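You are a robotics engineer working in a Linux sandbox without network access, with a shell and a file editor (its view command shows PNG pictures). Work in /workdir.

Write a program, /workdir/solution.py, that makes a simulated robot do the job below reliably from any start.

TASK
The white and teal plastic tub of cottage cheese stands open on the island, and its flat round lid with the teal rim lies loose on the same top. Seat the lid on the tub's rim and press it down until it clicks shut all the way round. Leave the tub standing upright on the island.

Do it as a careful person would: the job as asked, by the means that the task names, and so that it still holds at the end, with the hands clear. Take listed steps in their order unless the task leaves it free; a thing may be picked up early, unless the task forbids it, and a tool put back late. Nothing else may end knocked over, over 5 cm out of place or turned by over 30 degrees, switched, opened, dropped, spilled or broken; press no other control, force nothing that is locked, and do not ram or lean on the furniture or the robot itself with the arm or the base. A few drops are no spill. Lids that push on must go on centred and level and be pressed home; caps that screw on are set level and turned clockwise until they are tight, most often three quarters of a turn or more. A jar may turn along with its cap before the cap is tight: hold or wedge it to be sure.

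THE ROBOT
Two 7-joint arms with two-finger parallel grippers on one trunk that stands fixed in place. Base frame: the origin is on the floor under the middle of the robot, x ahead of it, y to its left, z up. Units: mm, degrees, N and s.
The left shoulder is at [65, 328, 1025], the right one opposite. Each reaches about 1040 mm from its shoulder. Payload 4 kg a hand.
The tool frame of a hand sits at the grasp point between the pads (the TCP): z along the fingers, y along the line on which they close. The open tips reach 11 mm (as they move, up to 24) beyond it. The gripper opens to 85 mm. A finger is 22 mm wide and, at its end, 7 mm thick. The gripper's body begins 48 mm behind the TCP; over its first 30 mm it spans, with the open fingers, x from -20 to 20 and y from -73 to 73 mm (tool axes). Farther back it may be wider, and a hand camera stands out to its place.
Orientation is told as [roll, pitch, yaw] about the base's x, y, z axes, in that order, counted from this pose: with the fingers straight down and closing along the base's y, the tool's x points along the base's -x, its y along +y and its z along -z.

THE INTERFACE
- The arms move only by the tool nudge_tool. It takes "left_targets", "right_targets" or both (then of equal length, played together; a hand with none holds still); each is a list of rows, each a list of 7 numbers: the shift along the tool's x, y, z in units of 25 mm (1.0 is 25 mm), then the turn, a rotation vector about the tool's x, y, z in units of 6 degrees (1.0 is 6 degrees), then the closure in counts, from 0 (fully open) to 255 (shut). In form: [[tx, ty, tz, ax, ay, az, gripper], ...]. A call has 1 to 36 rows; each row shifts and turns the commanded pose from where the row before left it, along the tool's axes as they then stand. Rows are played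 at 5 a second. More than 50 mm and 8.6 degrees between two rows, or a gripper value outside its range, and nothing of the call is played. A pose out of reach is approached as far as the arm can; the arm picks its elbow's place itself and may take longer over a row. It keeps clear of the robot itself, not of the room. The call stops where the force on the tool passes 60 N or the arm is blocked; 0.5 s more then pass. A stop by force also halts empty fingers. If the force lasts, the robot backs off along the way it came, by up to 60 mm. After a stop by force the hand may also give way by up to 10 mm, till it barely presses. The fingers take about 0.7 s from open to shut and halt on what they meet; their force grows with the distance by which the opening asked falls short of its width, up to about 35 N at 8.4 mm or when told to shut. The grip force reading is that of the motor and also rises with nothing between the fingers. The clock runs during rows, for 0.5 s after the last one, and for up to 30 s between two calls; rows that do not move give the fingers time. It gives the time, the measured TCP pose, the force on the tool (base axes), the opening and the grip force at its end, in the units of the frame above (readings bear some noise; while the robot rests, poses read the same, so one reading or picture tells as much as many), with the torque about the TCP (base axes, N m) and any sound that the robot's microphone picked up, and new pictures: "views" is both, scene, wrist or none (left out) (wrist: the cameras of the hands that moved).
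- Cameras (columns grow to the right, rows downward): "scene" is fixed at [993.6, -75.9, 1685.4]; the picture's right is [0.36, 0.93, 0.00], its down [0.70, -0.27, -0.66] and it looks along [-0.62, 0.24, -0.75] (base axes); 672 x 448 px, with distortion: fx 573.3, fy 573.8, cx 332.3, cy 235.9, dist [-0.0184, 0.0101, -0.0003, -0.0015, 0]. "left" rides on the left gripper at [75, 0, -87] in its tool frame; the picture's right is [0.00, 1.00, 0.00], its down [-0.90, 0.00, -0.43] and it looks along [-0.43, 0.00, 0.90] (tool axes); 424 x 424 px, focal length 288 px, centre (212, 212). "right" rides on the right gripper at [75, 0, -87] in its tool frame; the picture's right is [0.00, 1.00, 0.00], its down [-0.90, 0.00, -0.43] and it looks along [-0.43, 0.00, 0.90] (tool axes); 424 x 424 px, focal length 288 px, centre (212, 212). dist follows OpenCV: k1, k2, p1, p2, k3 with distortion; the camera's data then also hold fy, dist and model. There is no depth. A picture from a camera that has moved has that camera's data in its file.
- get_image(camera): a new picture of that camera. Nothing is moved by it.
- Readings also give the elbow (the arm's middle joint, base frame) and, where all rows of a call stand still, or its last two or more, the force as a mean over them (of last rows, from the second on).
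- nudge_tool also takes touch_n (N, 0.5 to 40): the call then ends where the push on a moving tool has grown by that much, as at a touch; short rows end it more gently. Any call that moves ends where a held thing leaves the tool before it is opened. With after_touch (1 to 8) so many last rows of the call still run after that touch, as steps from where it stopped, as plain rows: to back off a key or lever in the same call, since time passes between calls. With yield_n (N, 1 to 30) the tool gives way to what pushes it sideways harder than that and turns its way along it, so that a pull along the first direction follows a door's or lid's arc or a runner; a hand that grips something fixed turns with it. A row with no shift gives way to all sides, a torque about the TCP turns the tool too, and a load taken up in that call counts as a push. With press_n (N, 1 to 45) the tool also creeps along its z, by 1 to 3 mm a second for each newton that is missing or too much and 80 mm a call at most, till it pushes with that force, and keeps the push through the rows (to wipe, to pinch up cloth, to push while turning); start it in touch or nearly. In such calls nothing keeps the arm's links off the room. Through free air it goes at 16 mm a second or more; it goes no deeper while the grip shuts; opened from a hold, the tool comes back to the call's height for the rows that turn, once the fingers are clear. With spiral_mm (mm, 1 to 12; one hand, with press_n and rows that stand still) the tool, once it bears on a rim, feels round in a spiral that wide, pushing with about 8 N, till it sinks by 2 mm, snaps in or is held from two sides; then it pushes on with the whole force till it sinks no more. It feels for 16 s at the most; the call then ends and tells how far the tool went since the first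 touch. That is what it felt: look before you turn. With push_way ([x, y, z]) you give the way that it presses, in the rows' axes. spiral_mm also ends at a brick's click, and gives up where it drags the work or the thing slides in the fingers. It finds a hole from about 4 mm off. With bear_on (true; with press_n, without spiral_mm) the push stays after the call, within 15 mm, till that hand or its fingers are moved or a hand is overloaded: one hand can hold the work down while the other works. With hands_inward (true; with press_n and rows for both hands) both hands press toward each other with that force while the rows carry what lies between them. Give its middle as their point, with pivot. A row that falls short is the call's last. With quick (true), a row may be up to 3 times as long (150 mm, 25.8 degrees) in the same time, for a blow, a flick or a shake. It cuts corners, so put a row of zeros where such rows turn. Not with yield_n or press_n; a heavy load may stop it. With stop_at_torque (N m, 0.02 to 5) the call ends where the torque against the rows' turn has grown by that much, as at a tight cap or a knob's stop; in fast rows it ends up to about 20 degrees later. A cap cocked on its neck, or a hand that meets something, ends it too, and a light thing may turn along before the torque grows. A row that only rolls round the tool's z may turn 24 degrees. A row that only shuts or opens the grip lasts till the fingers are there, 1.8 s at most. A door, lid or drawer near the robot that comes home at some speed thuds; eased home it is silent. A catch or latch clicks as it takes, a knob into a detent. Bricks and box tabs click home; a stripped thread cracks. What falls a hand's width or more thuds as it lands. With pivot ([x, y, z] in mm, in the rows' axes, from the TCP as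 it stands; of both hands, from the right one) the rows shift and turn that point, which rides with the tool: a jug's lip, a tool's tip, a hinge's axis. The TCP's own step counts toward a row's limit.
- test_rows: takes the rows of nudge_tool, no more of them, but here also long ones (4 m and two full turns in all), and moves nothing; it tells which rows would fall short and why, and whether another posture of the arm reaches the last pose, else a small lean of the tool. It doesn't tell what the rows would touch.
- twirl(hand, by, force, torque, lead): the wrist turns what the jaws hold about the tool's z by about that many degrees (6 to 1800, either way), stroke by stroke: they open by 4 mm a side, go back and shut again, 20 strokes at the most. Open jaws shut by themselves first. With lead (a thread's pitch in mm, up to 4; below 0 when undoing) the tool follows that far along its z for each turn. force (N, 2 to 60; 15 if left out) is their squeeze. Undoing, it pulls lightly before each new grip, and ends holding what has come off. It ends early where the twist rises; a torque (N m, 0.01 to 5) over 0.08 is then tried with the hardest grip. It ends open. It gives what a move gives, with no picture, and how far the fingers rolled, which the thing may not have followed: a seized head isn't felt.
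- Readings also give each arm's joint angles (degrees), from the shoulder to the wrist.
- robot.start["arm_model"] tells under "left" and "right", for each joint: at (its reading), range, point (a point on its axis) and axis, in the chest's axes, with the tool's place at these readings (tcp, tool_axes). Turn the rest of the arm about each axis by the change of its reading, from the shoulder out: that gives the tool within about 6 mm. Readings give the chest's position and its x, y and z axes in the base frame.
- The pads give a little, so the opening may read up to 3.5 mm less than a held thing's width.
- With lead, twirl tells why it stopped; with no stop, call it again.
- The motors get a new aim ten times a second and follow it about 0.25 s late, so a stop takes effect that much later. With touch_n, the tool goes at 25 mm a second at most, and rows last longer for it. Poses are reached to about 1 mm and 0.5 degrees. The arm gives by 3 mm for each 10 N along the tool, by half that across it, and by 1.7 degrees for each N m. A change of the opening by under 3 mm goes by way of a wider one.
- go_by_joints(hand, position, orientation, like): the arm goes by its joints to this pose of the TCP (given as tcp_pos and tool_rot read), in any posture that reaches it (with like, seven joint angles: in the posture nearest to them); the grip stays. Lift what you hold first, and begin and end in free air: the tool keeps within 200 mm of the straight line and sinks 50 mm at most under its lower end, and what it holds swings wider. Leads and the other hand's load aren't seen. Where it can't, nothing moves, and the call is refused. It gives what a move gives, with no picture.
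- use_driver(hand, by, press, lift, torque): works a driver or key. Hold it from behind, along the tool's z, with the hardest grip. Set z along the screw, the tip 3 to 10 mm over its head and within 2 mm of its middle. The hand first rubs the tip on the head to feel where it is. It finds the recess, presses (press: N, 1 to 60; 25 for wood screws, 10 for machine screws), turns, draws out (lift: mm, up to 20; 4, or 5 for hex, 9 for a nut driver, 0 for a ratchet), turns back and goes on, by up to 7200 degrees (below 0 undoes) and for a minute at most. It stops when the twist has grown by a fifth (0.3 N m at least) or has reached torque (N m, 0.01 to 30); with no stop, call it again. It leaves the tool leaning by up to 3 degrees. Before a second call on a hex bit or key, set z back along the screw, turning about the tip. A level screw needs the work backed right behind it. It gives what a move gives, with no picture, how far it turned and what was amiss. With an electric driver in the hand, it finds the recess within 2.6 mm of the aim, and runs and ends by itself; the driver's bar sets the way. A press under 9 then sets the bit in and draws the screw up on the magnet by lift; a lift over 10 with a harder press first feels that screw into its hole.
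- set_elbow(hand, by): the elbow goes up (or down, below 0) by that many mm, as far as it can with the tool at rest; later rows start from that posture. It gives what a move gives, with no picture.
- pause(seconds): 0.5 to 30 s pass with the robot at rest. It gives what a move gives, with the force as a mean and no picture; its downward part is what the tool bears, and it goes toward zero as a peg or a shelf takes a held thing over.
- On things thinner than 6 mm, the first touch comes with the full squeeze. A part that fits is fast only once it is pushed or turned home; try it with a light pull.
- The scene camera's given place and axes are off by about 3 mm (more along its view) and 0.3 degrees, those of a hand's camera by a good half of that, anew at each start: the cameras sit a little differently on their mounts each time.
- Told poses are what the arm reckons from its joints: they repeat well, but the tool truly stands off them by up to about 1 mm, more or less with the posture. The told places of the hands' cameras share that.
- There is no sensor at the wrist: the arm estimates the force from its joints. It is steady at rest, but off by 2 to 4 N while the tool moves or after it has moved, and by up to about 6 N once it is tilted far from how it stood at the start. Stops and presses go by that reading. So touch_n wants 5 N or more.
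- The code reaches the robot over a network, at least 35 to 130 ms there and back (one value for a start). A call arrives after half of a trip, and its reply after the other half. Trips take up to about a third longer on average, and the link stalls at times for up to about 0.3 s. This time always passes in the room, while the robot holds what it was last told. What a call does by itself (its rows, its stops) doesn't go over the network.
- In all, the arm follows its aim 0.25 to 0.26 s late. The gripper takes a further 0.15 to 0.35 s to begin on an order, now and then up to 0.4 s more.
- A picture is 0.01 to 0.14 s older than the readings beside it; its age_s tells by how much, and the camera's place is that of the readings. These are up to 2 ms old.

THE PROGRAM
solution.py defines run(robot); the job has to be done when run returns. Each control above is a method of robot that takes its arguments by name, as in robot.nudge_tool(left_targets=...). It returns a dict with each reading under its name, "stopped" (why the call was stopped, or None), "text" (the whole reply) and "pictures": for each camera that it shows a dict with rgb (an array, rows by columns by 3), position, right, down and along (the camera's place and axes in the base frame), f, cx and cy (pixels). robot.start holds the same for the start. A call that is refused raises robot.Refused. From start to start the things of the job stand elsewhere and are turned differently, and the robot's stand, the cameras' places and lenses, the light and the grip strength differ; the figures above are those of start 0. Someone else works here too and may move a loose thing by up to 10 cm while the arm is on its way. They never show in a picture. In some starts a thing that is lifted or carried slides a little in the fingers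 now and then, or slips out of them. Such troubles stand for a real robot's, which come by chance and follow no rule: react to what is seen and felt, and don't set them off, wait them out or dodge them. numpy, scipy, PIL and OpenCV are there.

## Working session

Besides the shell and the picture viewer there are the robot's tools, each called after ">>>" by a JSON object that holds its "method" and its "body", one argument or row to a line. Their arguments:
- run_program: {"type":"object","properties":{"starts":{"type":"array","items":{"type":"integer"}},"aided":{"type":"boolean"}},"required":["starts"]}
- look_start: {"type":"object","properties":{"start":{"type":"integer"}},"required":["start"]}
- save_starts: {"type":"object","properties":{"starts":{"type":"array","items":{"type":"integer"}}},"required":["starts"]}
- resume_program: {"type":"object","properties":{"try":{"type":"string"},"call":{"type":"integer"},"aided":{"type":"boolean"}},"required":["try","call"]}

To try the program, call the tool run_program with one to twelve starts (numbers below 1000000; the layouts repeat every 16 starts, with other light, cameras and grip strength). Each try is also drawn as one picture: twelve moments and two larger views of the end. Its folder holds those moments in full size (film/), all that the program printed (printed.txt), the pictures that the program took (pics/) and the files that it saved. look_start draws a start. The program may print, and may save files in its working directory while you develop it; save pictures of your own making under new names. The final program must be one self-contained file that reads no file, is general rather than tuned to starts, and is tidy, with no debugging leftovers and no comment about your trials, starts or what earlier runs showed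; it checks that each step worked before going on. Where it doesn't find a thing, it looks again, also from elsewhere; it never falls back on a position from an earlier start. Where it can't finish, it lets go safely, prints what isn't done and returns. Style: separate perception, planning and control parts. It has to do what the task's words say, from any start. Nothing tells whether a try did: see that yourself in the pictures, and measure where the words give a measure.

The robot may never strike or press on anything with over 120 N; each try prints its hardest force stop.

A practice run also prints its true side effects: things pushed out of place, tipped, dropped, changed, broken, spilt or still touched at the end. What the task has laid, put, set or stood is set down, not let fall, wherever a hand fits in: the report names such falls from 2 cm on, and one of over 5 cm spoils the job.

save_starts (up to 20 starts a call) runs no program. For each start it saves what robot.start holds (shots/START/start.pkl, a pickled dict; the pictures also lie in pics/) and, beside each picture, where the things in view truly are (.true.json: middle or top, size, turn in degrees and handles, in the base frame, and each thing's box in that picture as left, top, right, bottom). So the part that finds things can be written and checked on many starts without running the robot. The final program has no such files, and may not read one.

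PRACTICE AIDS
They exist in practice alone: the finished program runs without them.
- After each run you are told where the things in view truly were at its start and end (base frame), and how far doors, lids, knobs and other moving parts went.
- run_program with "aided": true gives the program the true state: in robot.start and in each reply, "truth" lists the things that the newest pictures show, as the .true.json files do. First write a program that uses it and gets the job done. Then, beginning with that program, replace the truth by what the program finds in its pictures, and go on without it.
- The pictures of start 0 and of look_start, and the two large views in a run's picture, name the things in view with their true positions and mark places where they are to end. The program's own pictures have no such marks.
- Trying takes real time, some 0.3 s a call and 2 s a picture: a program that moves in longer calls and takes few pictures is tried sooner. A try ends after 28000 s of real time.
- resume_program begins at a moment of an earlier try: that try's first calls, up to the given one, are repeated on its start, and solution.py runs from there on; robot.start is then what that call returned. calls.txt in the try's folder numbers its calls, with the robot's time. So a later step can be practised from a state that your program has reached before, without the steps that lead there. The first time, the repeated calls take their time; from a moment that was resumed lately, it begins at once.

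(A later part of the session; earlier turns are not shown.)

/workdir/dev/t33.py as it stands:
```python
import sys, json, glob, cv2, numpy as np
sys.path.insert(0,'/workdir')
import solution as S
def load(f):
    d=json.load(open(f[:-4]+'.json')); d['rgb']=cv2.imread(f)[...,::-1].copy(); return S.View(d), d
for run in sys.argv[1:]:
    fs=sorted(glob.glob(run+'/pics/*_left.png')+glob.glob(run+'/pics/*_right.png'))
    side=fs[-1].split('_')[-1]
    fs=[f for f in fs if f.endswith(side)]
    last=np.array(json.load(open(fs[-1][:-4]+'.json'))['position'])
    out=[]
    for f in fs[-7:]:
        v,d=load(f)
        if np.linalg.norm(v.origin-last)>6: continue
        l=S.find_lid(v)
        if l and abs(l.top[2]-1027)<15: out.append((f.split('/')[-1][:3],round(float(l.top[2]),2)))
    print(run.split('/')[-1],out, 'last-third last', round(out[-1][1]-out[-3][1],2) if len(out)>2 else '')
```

>>> {"method": "run_program", "body": {
  "starts": [900940,196311,771905,771198,230770,864805,318150,213435,114212,696739,405337,637672]
}}

```text
start 900940: the program ran to its end; ended at 161 s after 98 calls; force stops 0; side effects: none; picture: runs/122_start900940/film.png
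truly, at the start (base frame, mm): dairy tub middle [696.0, 301.0, 969.0], turned 74.0 degrees; lid middle [643.0, -64.0, 919.0], turned -45.0 degrees
truly, at the end (base frame, mm): dairy tub middle [696.0, 301.0, 969.0], turned 74.0 degrees; lid middle [696.0, 301.0, 1023.0], turned -48.0 degrees
truly, parts that move: island cupboard right door turns from 0 (shut) to 95 (open) degrees: 0 at the start, 0 to 0 on the way, 0 at the end
The lid is shut all round and the tub stands on the island.

start 196311: the program ran to its end; ended at 177 s after 110 calls; force stops 0; side effects: none; picture: runs/122_start196311/film.png
truly, at the start (base frame, mm): dairy tub middle [737.0, 262.0, 969.0], turned -162.0 degrees; lid middle [714.0, -134.0, 919.0], turned -45.0 degrees
truly, at the end (base frame, mm): dairy tub middle [737.0, 262.0, 969.0], turned -162.0 degrees; lid middle [737.0, 262.0, 1022.0], turned -50.0 degrees
truly, parts that move: island cupboard right door turns from 0 (shut) to 95 (open) degrees: 0 at the start, 0 to 0 on the way, 0 at the end
The lid is shut all round and the tub stands on the island.

start 771905: the program ran to its end; ended at 158 s after 100 calls; force stops 0; side effects: none; picture: runs/122_start771905/film.png
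truly, at the start (base frame, mm): dairy tub middle [498.0, 257.0, 969.0], turned -131.0 degrees; lid middle [679.0, -99.0, 919.0], turned -45.0 degrees
truly, at the end (base frame, mm): dairy tub middle [498.0, 257.0, 969.0], turned -131.0 degrees; lid middle [498.0, 257.0, 1022.0], turned -37.0 degrees
truly, parts that move: island cupboard right door turns from 0 (shut) to 95 (open) degrees: 0 at the start, 0 to 0 on the way, 0 at the end
The lid is shut all round and the tub stands on the island.

start 771198: the program ran to its end; ended at 163 s after 101 calls; force stops 0; side effects: none; picture: runs/122_start771198/film.png
truly, at the start (base frame, mm): dairy tub middle [804.0, 260.0, 969.0], turned -49.0 degrees; lid middle [643.0, -63.0, 919.0], turned -45.0 degrees
truly, at the end (base frame, mm): dairy tub middle [804.0, 260.0, 969.0], turned -49.0 degrees; lid middle [804.0, 260.0, 1022.0], turned -54.0 degrees
truly, parts that move: island cupboard right door turns from 0 (shut) to 95 (open) degrees: 0 at the start, 0 to 0 on the way, 0 at the end
The lid is shut all round and the tub stands on the island.

start 230770: the program ran to its end; ended at 169 s after 109 calls; force stops 0; side effects: none; picture: runs/122_start230770/film.png
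truly, at the start (base frame, mm): dairy tub middle [479.0, 175.0, 969.0], turned 15.0 degrees; lid middle [643.0, -64.0, 919.0], turned -45.0 degrees
truly, at the end (base frame, mm): dairy tub middle [479.0, 175.0, 969.0], turned 15.0 degrees; lid middle [479.0, 175.0, 1022.0], turned -21.0 degrees
truly, parts that move: island cupboard right door turns from 0 (shut) to 95 (open) degrees: 0 at the start, 0 to 0 on the way, 0 at the end
The lid is shut all round and the tub stands on the island.

start 864805: the program ran to its end; ended at 176 s after 106 calls; force stops 0; side effects: none; picture: runs/122_start864805/film.png
truly, at the start (base frame, mm): dairy tub middle [637.0, 131.0, 969.0], turned -118.0 degrees; lid middle [714.0, -134.0, 919.0], turned -45.0 degrees
truly, at the end (base frame, mm): dairy tub middle [637.0, 131.0, 969.0], turned -118.0 degrees; lid middle [637.0, 131.0, 1022.0], turned -52.0 degrees
truly, parts that move: island cupboard right door turns from 0 (shut) to 95 (open) degrees: 0 at the start, 0 to 0 on the way, 0 at the end
The lid is shut all round and the tub stands on the island.

start 318150: the program ran to its end; ended at 155 s after 97 calls; force stops 0; side effects: none; picture: runs/122_start318150/film.png
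truly, at the start (base frame, mm): dairy tub middle [544.0, 95.0, 969.0], turned -35.0 degrees; lid middle [679.0, -170.0, 919.0], turned -45.0 degrees
truly, at the end (base frame, mm): dairy tub middle [545.0, 94.0, 969.0], turned -35.0 degrees; lid middle [545.0, 94.0, 1022.0], turned -28.0 degrees
truly, parts that move: island cupboard right door turns from 0 (shut) to 95 (open) degrees: 0 at the start, 0 to 0 on the way, 0 at the end
The lid is shut all round and the tub stands on the island.

start 213435: the program ran to its end; ended at 170 s after 107 calls; force stops 0; side effects: none; picture: runs/122_start213435/film.png
truly, at the start (base frame, mm): dairy tub middle [593.0, 104.0, 969.0], turned -79.0 degrees; lid middle [644.0, -134.0, 919.0], turned -45.0 degrees
truly, at the end (base frame, mm): dairy tub middle [593.0, 104.0, 969.0], turned -79.0 degrees; lid middle [593.0, 104.0, 1022.0], turned -42.0 degrees
truly, parts that move: island cupboard right door turns from 0 (shut) to 95 (open) degrees: 0 at the start, 0 to 0 on the way, 0 at the end
The lid is shut all round and the tub stands on the island.

start 114212: the program ran to its end; ended at 178 s after 108 calls; force stops 0; side effects: none; picture: runs/122_start114212/film.png
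truly, at the start (base frame, mm): dairy tub middle [774.0, 223.0, 969.0], turned -83.0 degrees; lid middle [679.0, -170.0, 919.0], turned -45.0 degrees
truly, at the end (base frame, mm): dairy tub middle [775.0, 223.0, 969.0], turned -82.0 degrees; lid middle [775.0, 223.0, 1022.0], turned -53.0 degrees; large paddle board middle [1008.0, 556.0, 922.0], turned -99.0 degrees
truly, parts that move: island cupboard right door turns from 0 (shut) to 95 (open) degrees: 0 at the start, 0 to 0 on the way, 0 at the end
The lid is shut all round and the tub stands on the island.

start 696739: the program ran to its end; ended at 170 s after 108 calls; force stops 0; side effects: none; picture: runs/122_start696739/film.png
truly, at the start (base frame, mm): dairy tub middle [545.0, 59.0, 969.0], turned -99.0 degrees; lid middle [679.0, -99.0, 919.0], turned -45.0 degrees
truly, at the end (base frame, mm): dairy tub middle [545.0, 58.0, 969.0], turned -99.0 degrees; lid middle [545.0, 58.0, 1022.0], turned -27.0 degrees
truly, parts that move: island cupboard right door turns from 0 (shut) to 95 (open) degrees: 0 at the start, 0 to 0 on the way, 0 at the end
The lid is shut all round and the tub stands on the island.

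start 405337: the program ran to its end; ended at 143 s after 89 calls; force stops 0; side effects: none; picture: runs/122_start405337/film.png
truly, at the start (base frame, mm): dairy tub middle [778.0, -21.0, 969.0], turned 123.0 degrees; lid middle [679.0, -99.0, 919.0], turned -45.0 degrees
truly, at the end (base frame, mm): dairy tub middle [778.0, -21.0, 969.0], turned 123.0 degrees; lid middle [778.0, -21.0, 1022.0], turned -66.0 degrees
truly, parts that move: island cupboard right door turns from 0 (shut) to 95 (open) degrees: 0 at the start, 0 to 0 on the way, 0 at the end
The lid is shut all round and the tub stands on the island.

start 637672: the program ran to its end; ended at 237 s after 137 calls; force stops 0; side effects: none; picture: runs/122_start637672/film.png
truly, at the start (base frame, mm): dairy tub middle [701.0, -67.0, 969.0], turned 176.0 degrees; lid middle [410.0, 50.0, 919.0], turned -90.0 degrees
truly, at the end (base frame, mm): dairy tub middle [701.0, -67.0, 969.0], turned 176.0 degrees; lid middle [701.0, -67.0, 1022.0], turned -142.0 degrees
The lid is shut all round and the tub stands on the island.
```

```bash
cd /workdir; md5sum solution.py dev/solution_v9.py; python3 dev/t33.py runs/122_*; tail -34 runs/122_start900940/calls.txt | awk '{printf "%s:%s:%s ", $1,$2,substr($4,1,3)}'
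```

```text
9d46fa33211ff43722b98b12c85db0d4  solution.py
9d46fa33211ff43722b98b12c85db0d4  dev/solution_v9.py
122_start114212 [('084', 1025.91), ('098', 1023.81), ('111', 1022.45), ('133', 1022.78)] last-third last -1.03
122_start196311 [('085', 1031.22), ('100', 1029.51), ('113', 1028.43), ('135', 1028.03)] last-third last -1.48
122_start213435 [('083', 1024.42), ('097', 1023.69), ('109', 1022.51), ('131', 1022.4)] last-third last -1.29
122_start230770 [('085', 1028.48), ('099', 1026.48), ('111', 1025.2), ('133', 1025.16)] last-third last -1.32
122_start318150 [('070', 1027.24), ('084', 1025.88), ('096', 1024.59), ('119', 1024.73)] last-third last -1.15
122_start405337 [('057', 1040.96), ('067', 1026.76), ('086', 1024.37), ('109', 1024.11)] last-third last -2.65
122_start637672 [('117', 1028.53), ('133', 1028.39), ('145', 1025.64), ('166', 1025.51)] last-third last -2.88
122_start696739 [('084', 1026.46), ('097', 1024.66), ('110', 1023.51), ('132', 1023.55)] last-third last -1.11
122_start771198 [('073', 1028.52), ('089', 1028.14), ('101', 1026.08), ('123', 1025.79)] last-third last -2.35
122_start771905 [('073', 1040.69), ('077', 1029.78), ('088', 1021.02), ('100', 1019.64), ('123', 1019.66)] last-third last -1.36
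122_start864805 [('082', 1026.68), ('096', 1025.63), ('108', 1024.51), ('130', 1024.29)] last-third last -1.34
122_start900940 [('070', 1029.58), ('086', 1026.8), ('098', 1027.07), ('120', 1027.4)] last-third last 0.6
65:107.7:nud 66:109.1:nud 67:110.6:nud 68:113.4:nud 69:113.5:get 70:116.4:nud 71:118.0:nud 72:118.1:get 73:119.2:nud 74:123.6:nud 75:125.8:nud 76:127.6:nud 77:128.8:nud 78:131.4:nud 79:131.5:get 80:134.3:nud 81:135.9:nud 82:136.1:get 83:137.3:nud 84:139.5:nud 85:140.9:nud 86:142.3:nud 87:144.5:nud 88:145.9:nud 89:147.3:nud 90:149.6:nud 91:151.0:nud 92:152.4:nud 93:154.6:nud 94:156.0:nud 95:156.8:nud 96:158.0:nud 97:160.6:nud 98:160.7:get 
```

View /workdir/runs/122_start900940/film.png

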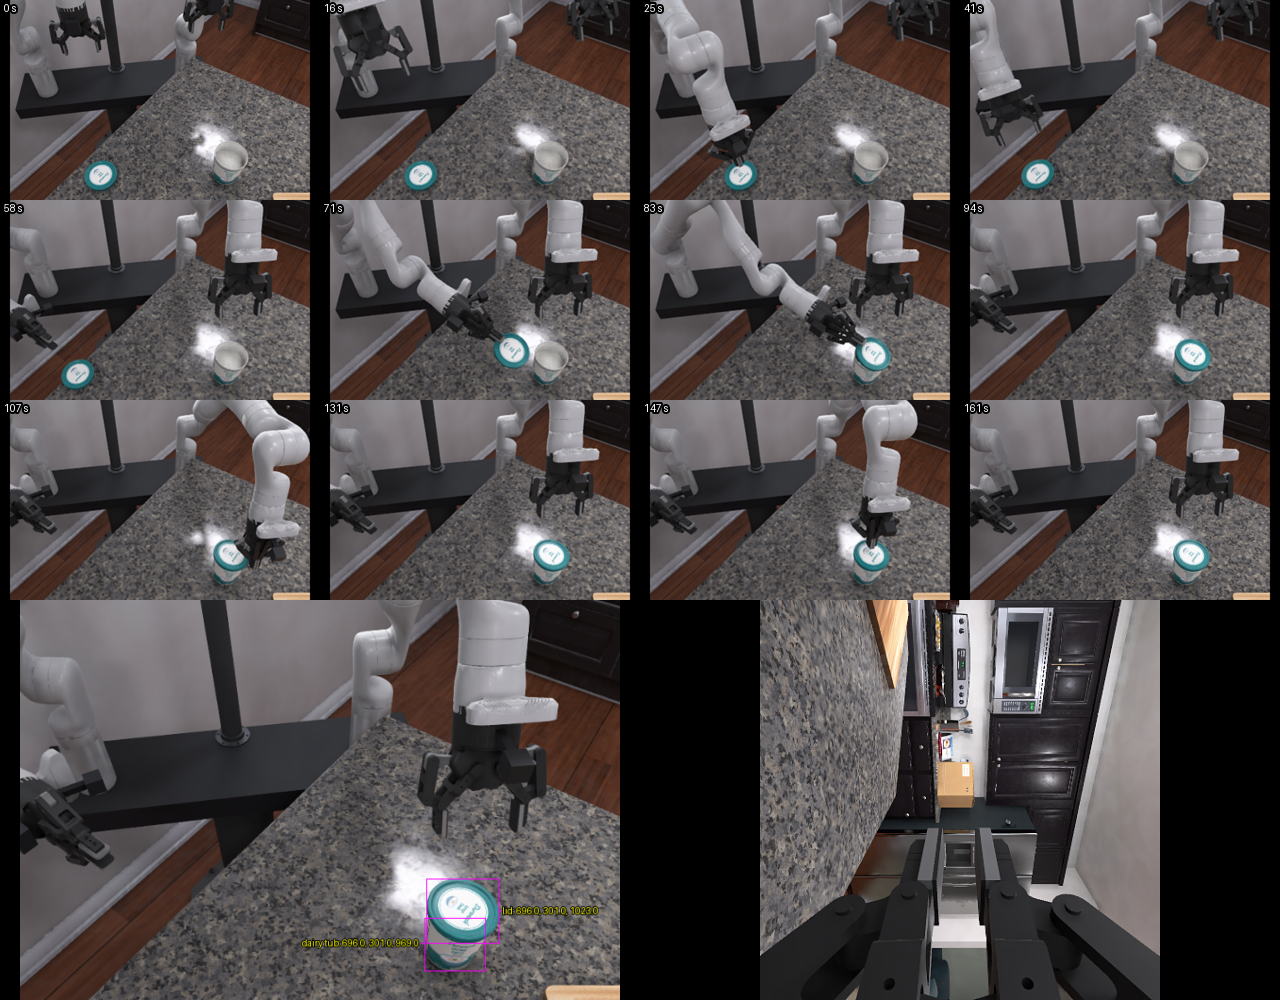

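>>> {"method": "run_program", "body": {
  "starts": [253565,934010,350544,938623,760986,864323,469733,851917,909505,8358,157960,94160]
}}

```text
start 253565: the program ran to its end; ended at 139 s after 88 calls; force stops 0; side effects: none; picture: runs/123_start253565/film.png
truly, at the start (base frame, mm): dairy tub middle [691.0, 120.0, 969.0], turned -14.0 degrees; lid middle [643.0, -134.0, 919.0], turned -45.0 degrees
truly, at the end (base frame, mm): dairy tub middle [691.0, 119.0, 969.0], turned -14.0 degrees; lid middle [691.0, 119.0, 1022.0], turned -55.0 degrees
truly, parts that move: island cupboard right door turns from 0 (shut) to 95 (open) degrees: 0 at the start, 0 to 0 on the way, 0 at the end
The lid is shut all round and the tub stands on the island.

start 934010: the program ran to its end; ended at 158 s after 102 calls; force stops 0; side effects: none; picture: runs/123_start934010/film.png
truly, at the start (base frame, mm): dairy tub middle [452.0, 398.0, 969.0], turned -172.0 degrees; lid middle [679.0, -99.0, 919.0], turned -45.0 degrees
truly, at the end (base frame, mm): dairy tub middle [452.0, 398.0, 969.0], turned -171.0 degrees; lid middle [452.0, 398.0, 1022.0], turned -27.0 degrees
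truly, parts that move: island cupboard right door turns from 0 (shut) to 95 (open) degrees: 0 at the start, 0 to 0 on the way, 0 at the end
The lid is shut all round and the tub stands on the island.

start 350544: the program ran to its end; ended at 171 s after 108 calls; force stops 0; side effects: none; picture: runs/123_start350544/film.png
truly, at the start (base frame, mm): dairy tub middle [709.0, 247.0, 969.0], turned 84.0 degrees; lid middle [643.0, -64.0, 919.0], turned -45.0 degrees
truly, at the end (base frame, mm): dairy tub middle [707.0, 245.0, 969.0], turned 84.0 degrees; lid middle [707.0, 245.0, 1022.0], turned -50.0 degrees
truly, parts that move: island cupboard right door turns from 0 (shut) to 95 (open) degrees: 0 at the start, 0 to 0 on the way, 0 at the end
The lid is shut all round and the tub stands on the island.

start 938623: the program ran to its end; ended at 155 s after 98 calls; force stops 0; side effects: none; picture: runs/123_start938623/film.png
truly, at the start (base frame, mm): dairy tub middle [769.0, 249.0, 969.0], turned 175.0 degrees; lid middle [714.0, -134.0, 919.0], turned -45.0 degrees
truly, at the end (base frame, mm): dairy tub middle [770.0, 249.0, 969.0], turned 175.0 degrees; lid middle [770.0, 249.0, 1022.0], turned -52.0 degrees
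truly, parts that move: island cupboard right door turns from 0 (shut) to 95 (open) degrees: 0 at the start, 0 to 0 on the way, 0 at the end
The lid is shut all round and the tub stands on the island.

start 760986: the program ran to its end; ended at 158 s after 98 calls; force stops 0; side effects: none; picture: runs/123_start760986/film.png
truly, at the start (base frame, mm): dairy tub middle [452.0, 398.0, 969.0], turned -171.0 degrees; lid middle [679.0, -99.0, 919.0], turned -45.0 degrees
truly, at the end (base frame, mm): dairy tub middle [452.0, 398.0, 969.0], turned -171.0 degrees; lid middle [452.0, 398.0, 1022.0], turned -28.0 degrees
truly, parts that move: island cupboard right door turns from 0 (shut) to 95 (open) degrees: 0 at the start, 0 to 0 on the way, 0 at the end
The lid is shut all round and the tub stands on the island.

start 864323: the program ran to its end; ended at 171 s after 111 calls; force stops 0; side effects: none; picture: runs/123_start864323/film.png
truly, at the start (base frame, mm): dairy tub middle [545.0, 59.0, 969.0], turned -99.0 degrees; lid middle [679.0, -99.0, 919.0], turned -45.0 degrees
truly, at the end (base frame, mm): dairy tub middle [545.0, 58.0, 969.0], turned -99.0 degrees; lid middle [546.0, 58.0, 1022.0], turned -28.0 degrees
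truly, parts that move: island cupboard right door turns from 0 (shut) to 95 (open) degrees: 0 at the start, 0 to 0 on the way, 0 at the end
The lid is shut all round and the tub stands on the island.

start 469733: the program ran to its end; ended at 174 s after 112 calls; force stops 0; side effects: none; picture: runs/123_start469733/film.png
truly, at the start (base frame, mm): dairy tub middle [637.0, 131.0, 969.0], turned -118.0 degrees
truly, at the end (base frame, mm): dairy tub middle [637.0, 131.0, 969.0], turned -118.0 degrees; lid middle [637.0, 131.0, 1022.0], turned -53.0 degrees
truly, parts that move: island cupboard right door turns from 0 (shut) to 95 (open) degrees: 0 at the start, 0 to 0 on the way, 0 at the end
The lid is shut all round and the tub stands on the island.

start 851917: the program ran to its end; ended at 170 s after 107 calls; force stops 0; side effects: none; picture: runs/123_start851917/film.png
truly, at the start (base frame, mm): dairy tub middle [691.0, 120.0, 969.0], turned -14.0 degrees; lid middle [643.0, -134.0, 919.0], turned -45.0 degrees
truly, at the end (base frame, mm): dairy tub middle [691.0, 119.0, 969.0], turned -14.0 degrees; lid middle [691.0, 119.0, 1022.0], turned -44.0 degrees
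truly, parts that move: island cupboard right door turns from 0 (shut) to 95 (open) degrees: 0 at the start, 0 to 0 on the way, 0 at the end
The lid is shut all round and the tub stands on the island.

start 909505: the program ran to its end; ended at 175 s after 112 calls; force stops 0; side effects: none; picture: runs/123_start909505/film.png
truly, at the start (base frame, mm): dairy tub middle [498.0, 258.0, 969.0], turned -131.0 degrees; lid middle [679.0, -99.0, 919.0], turned -45.0 degrees
truly, at the end (base frame, mm): dairy tub middle [498.0, 257.0, 969.0], turned -130.0 degrees; lid middle [498.0, 257.0, 1022.0], turned -35.0 degrees
truly, parts that move: island cupboard right door turns from 0 (shut) to 95 (open) degrees: 0 at the start, 0 to 0 on the way, 0 at the end
The lid is shut all round and the tub stands on the island.

start 8358: the program ran to its end; ended at 163 s after 96 calls; force stops 0; side effects: none; picture: runs/123_start8358/film.png
truly, at the start (base frame, mm): dairy tub middle [544.0, 95.0, 969.0], turned -35.0 degrees; lid middle [679.0, -170.0, 919.0], turned -45.0 degrees
truly, at the end (base frame, mm): dairy tub middle [545.0, 95.0, 969.0], turned -35.0 degrees; lid middle [545.0, 95.0, 1022.0], turned -28.0 degrees
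truly, parts that move: island cupboard right door turns from 0 (shut) to 95 (open) degrees: 0 at the start, 0 to 0 on the way, 0 at the end
The lid is shut all round and the tub stands on the island.

start 157960: the program ran to its end; ended at 215 s after 119 calls; force stops 0; side effects: none; picture: runs/123_start157960/film.png
truly, at the start (base frame, mm): dairy tub middle [701.0, -67.0, 969.0], turned 176.0 degrees; lid middle [410.0, 50.0, 919.0], turned -90.0 degrees
truly, at the end (base frame, mm): dairy tub middle [701.0, -67.0, 969.0], turned 176.0 degrees; lid middle [701.0, -67.0, 1022.0], turned -142.0 degrees
The lid is shut all round and the tub stands on the island.

start 94160: the program ran to its end; ended at 176 s after 108 calls; force stops 0; side effects: none; picture: runs/123_start94160/film.png
truly, at the start (base frame, mm): dairy tub middle [709.0, 247.0, 969.0], turned 84.0 degrees; lid middle [643.0, -64.0, 919.0], turned -45.0 degrees
truly, at the end (base frame, mm): dairy tub middle [709.0, 247.0, 969.0], turned 84.0 degrees; lid middle [709.0, 247.0, 1022.0], turned -52.0 degrees
truly, parts that move: island cupboard right door turns from 0 (shut) to 95 (open) degrees: 0 at the start, 0 to 0 on the way, 0 at the end
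The lid is shut all round and the tub stands on the island.
```

```bash
cd /workdir; md5sum solution.py dev/solution_v9.py runs/123_start94160/solution.py; cat runs/122_*/printed.txt runs/123_*/printed.txt | sort | uniq -c; python3 - <<'EOF'
import glob,cv2,numpy as np
fs=sorted(glob.glob('runs/123_*/film.png'))
ims=[]
for f in fs:
    im=cv2.imread(f)[600:1000,20:620]; im=cv2.resize(im,None,fx=.75,fy=.75,interpolation=cv2.INTER_AREA)
    cv2.putText(im,f.split('/')[1],(4,14),0,.5,(0,255,255),1); ims.append(im)
cv2.imwrite('/tmp/ends.png',np.vstack([np.hstack(ims[i:i+4]) for i in range(0,12,4)]))
EOF
```

```text
9d46fa33211ff43722b98b12c85db0d4  solution.py
9d46fa33211ff43722b98b12c85db0d4  dev/solution_v9.py
9d46fa33211ff43722b98b12c85db0d4  runs/123_start94160/solution.py
     24 The lid is shut all round and the tub stands on the island.
```

View /tmp/ends.png

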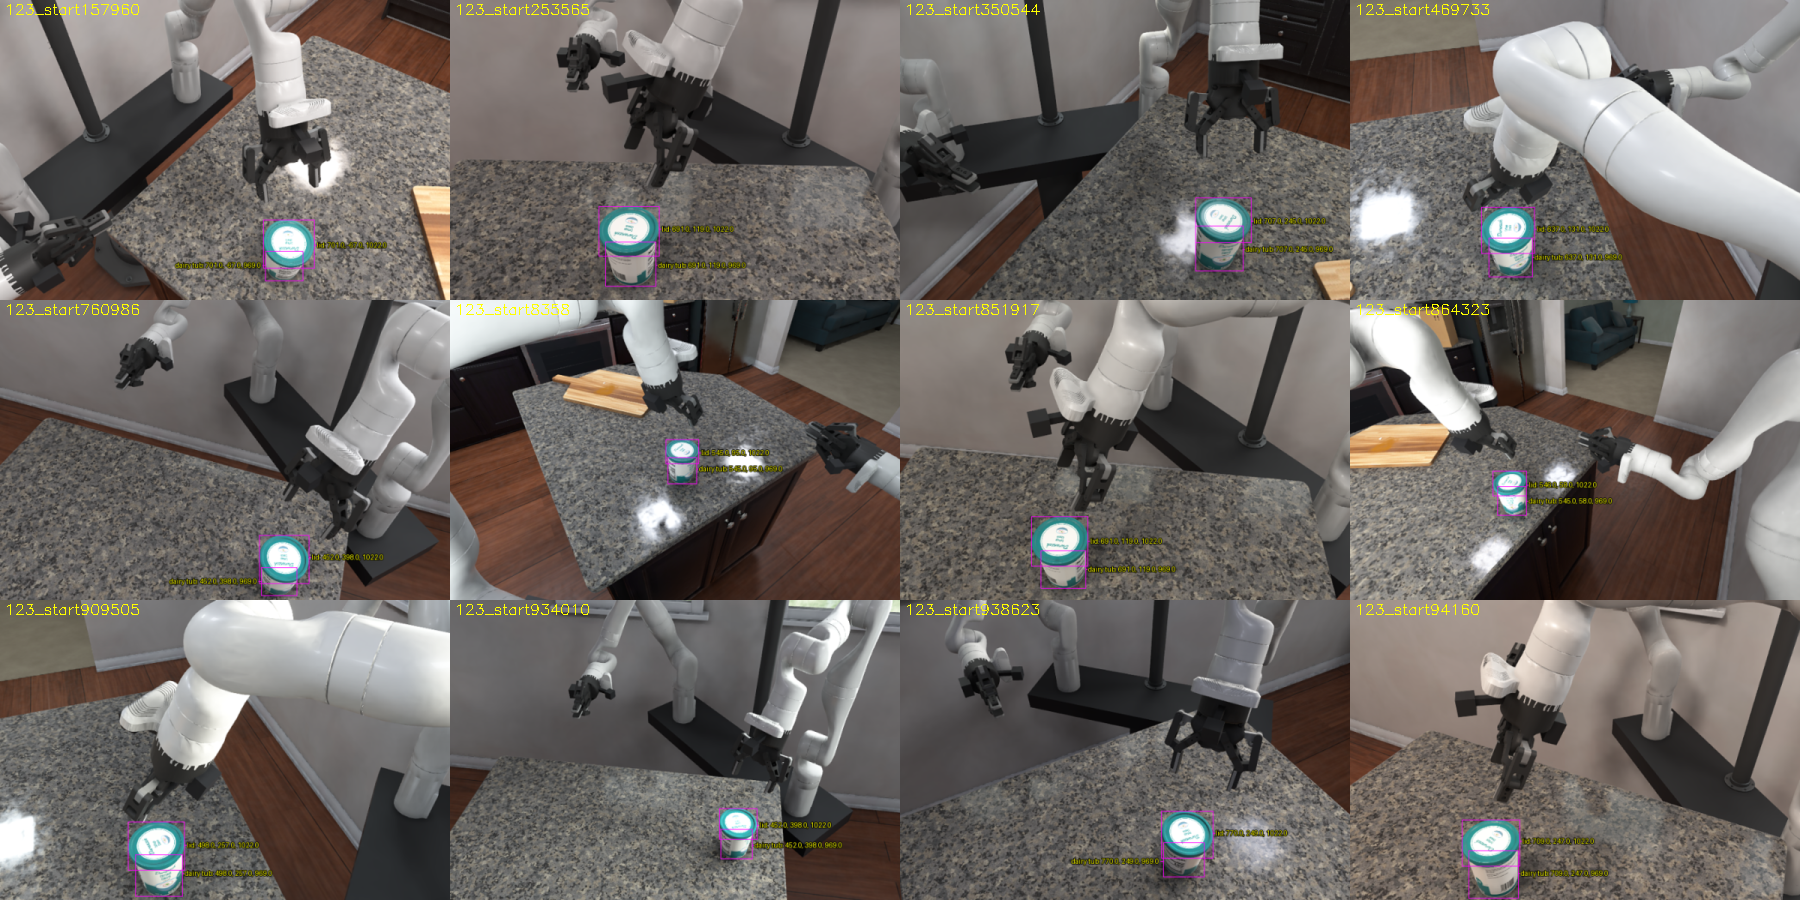

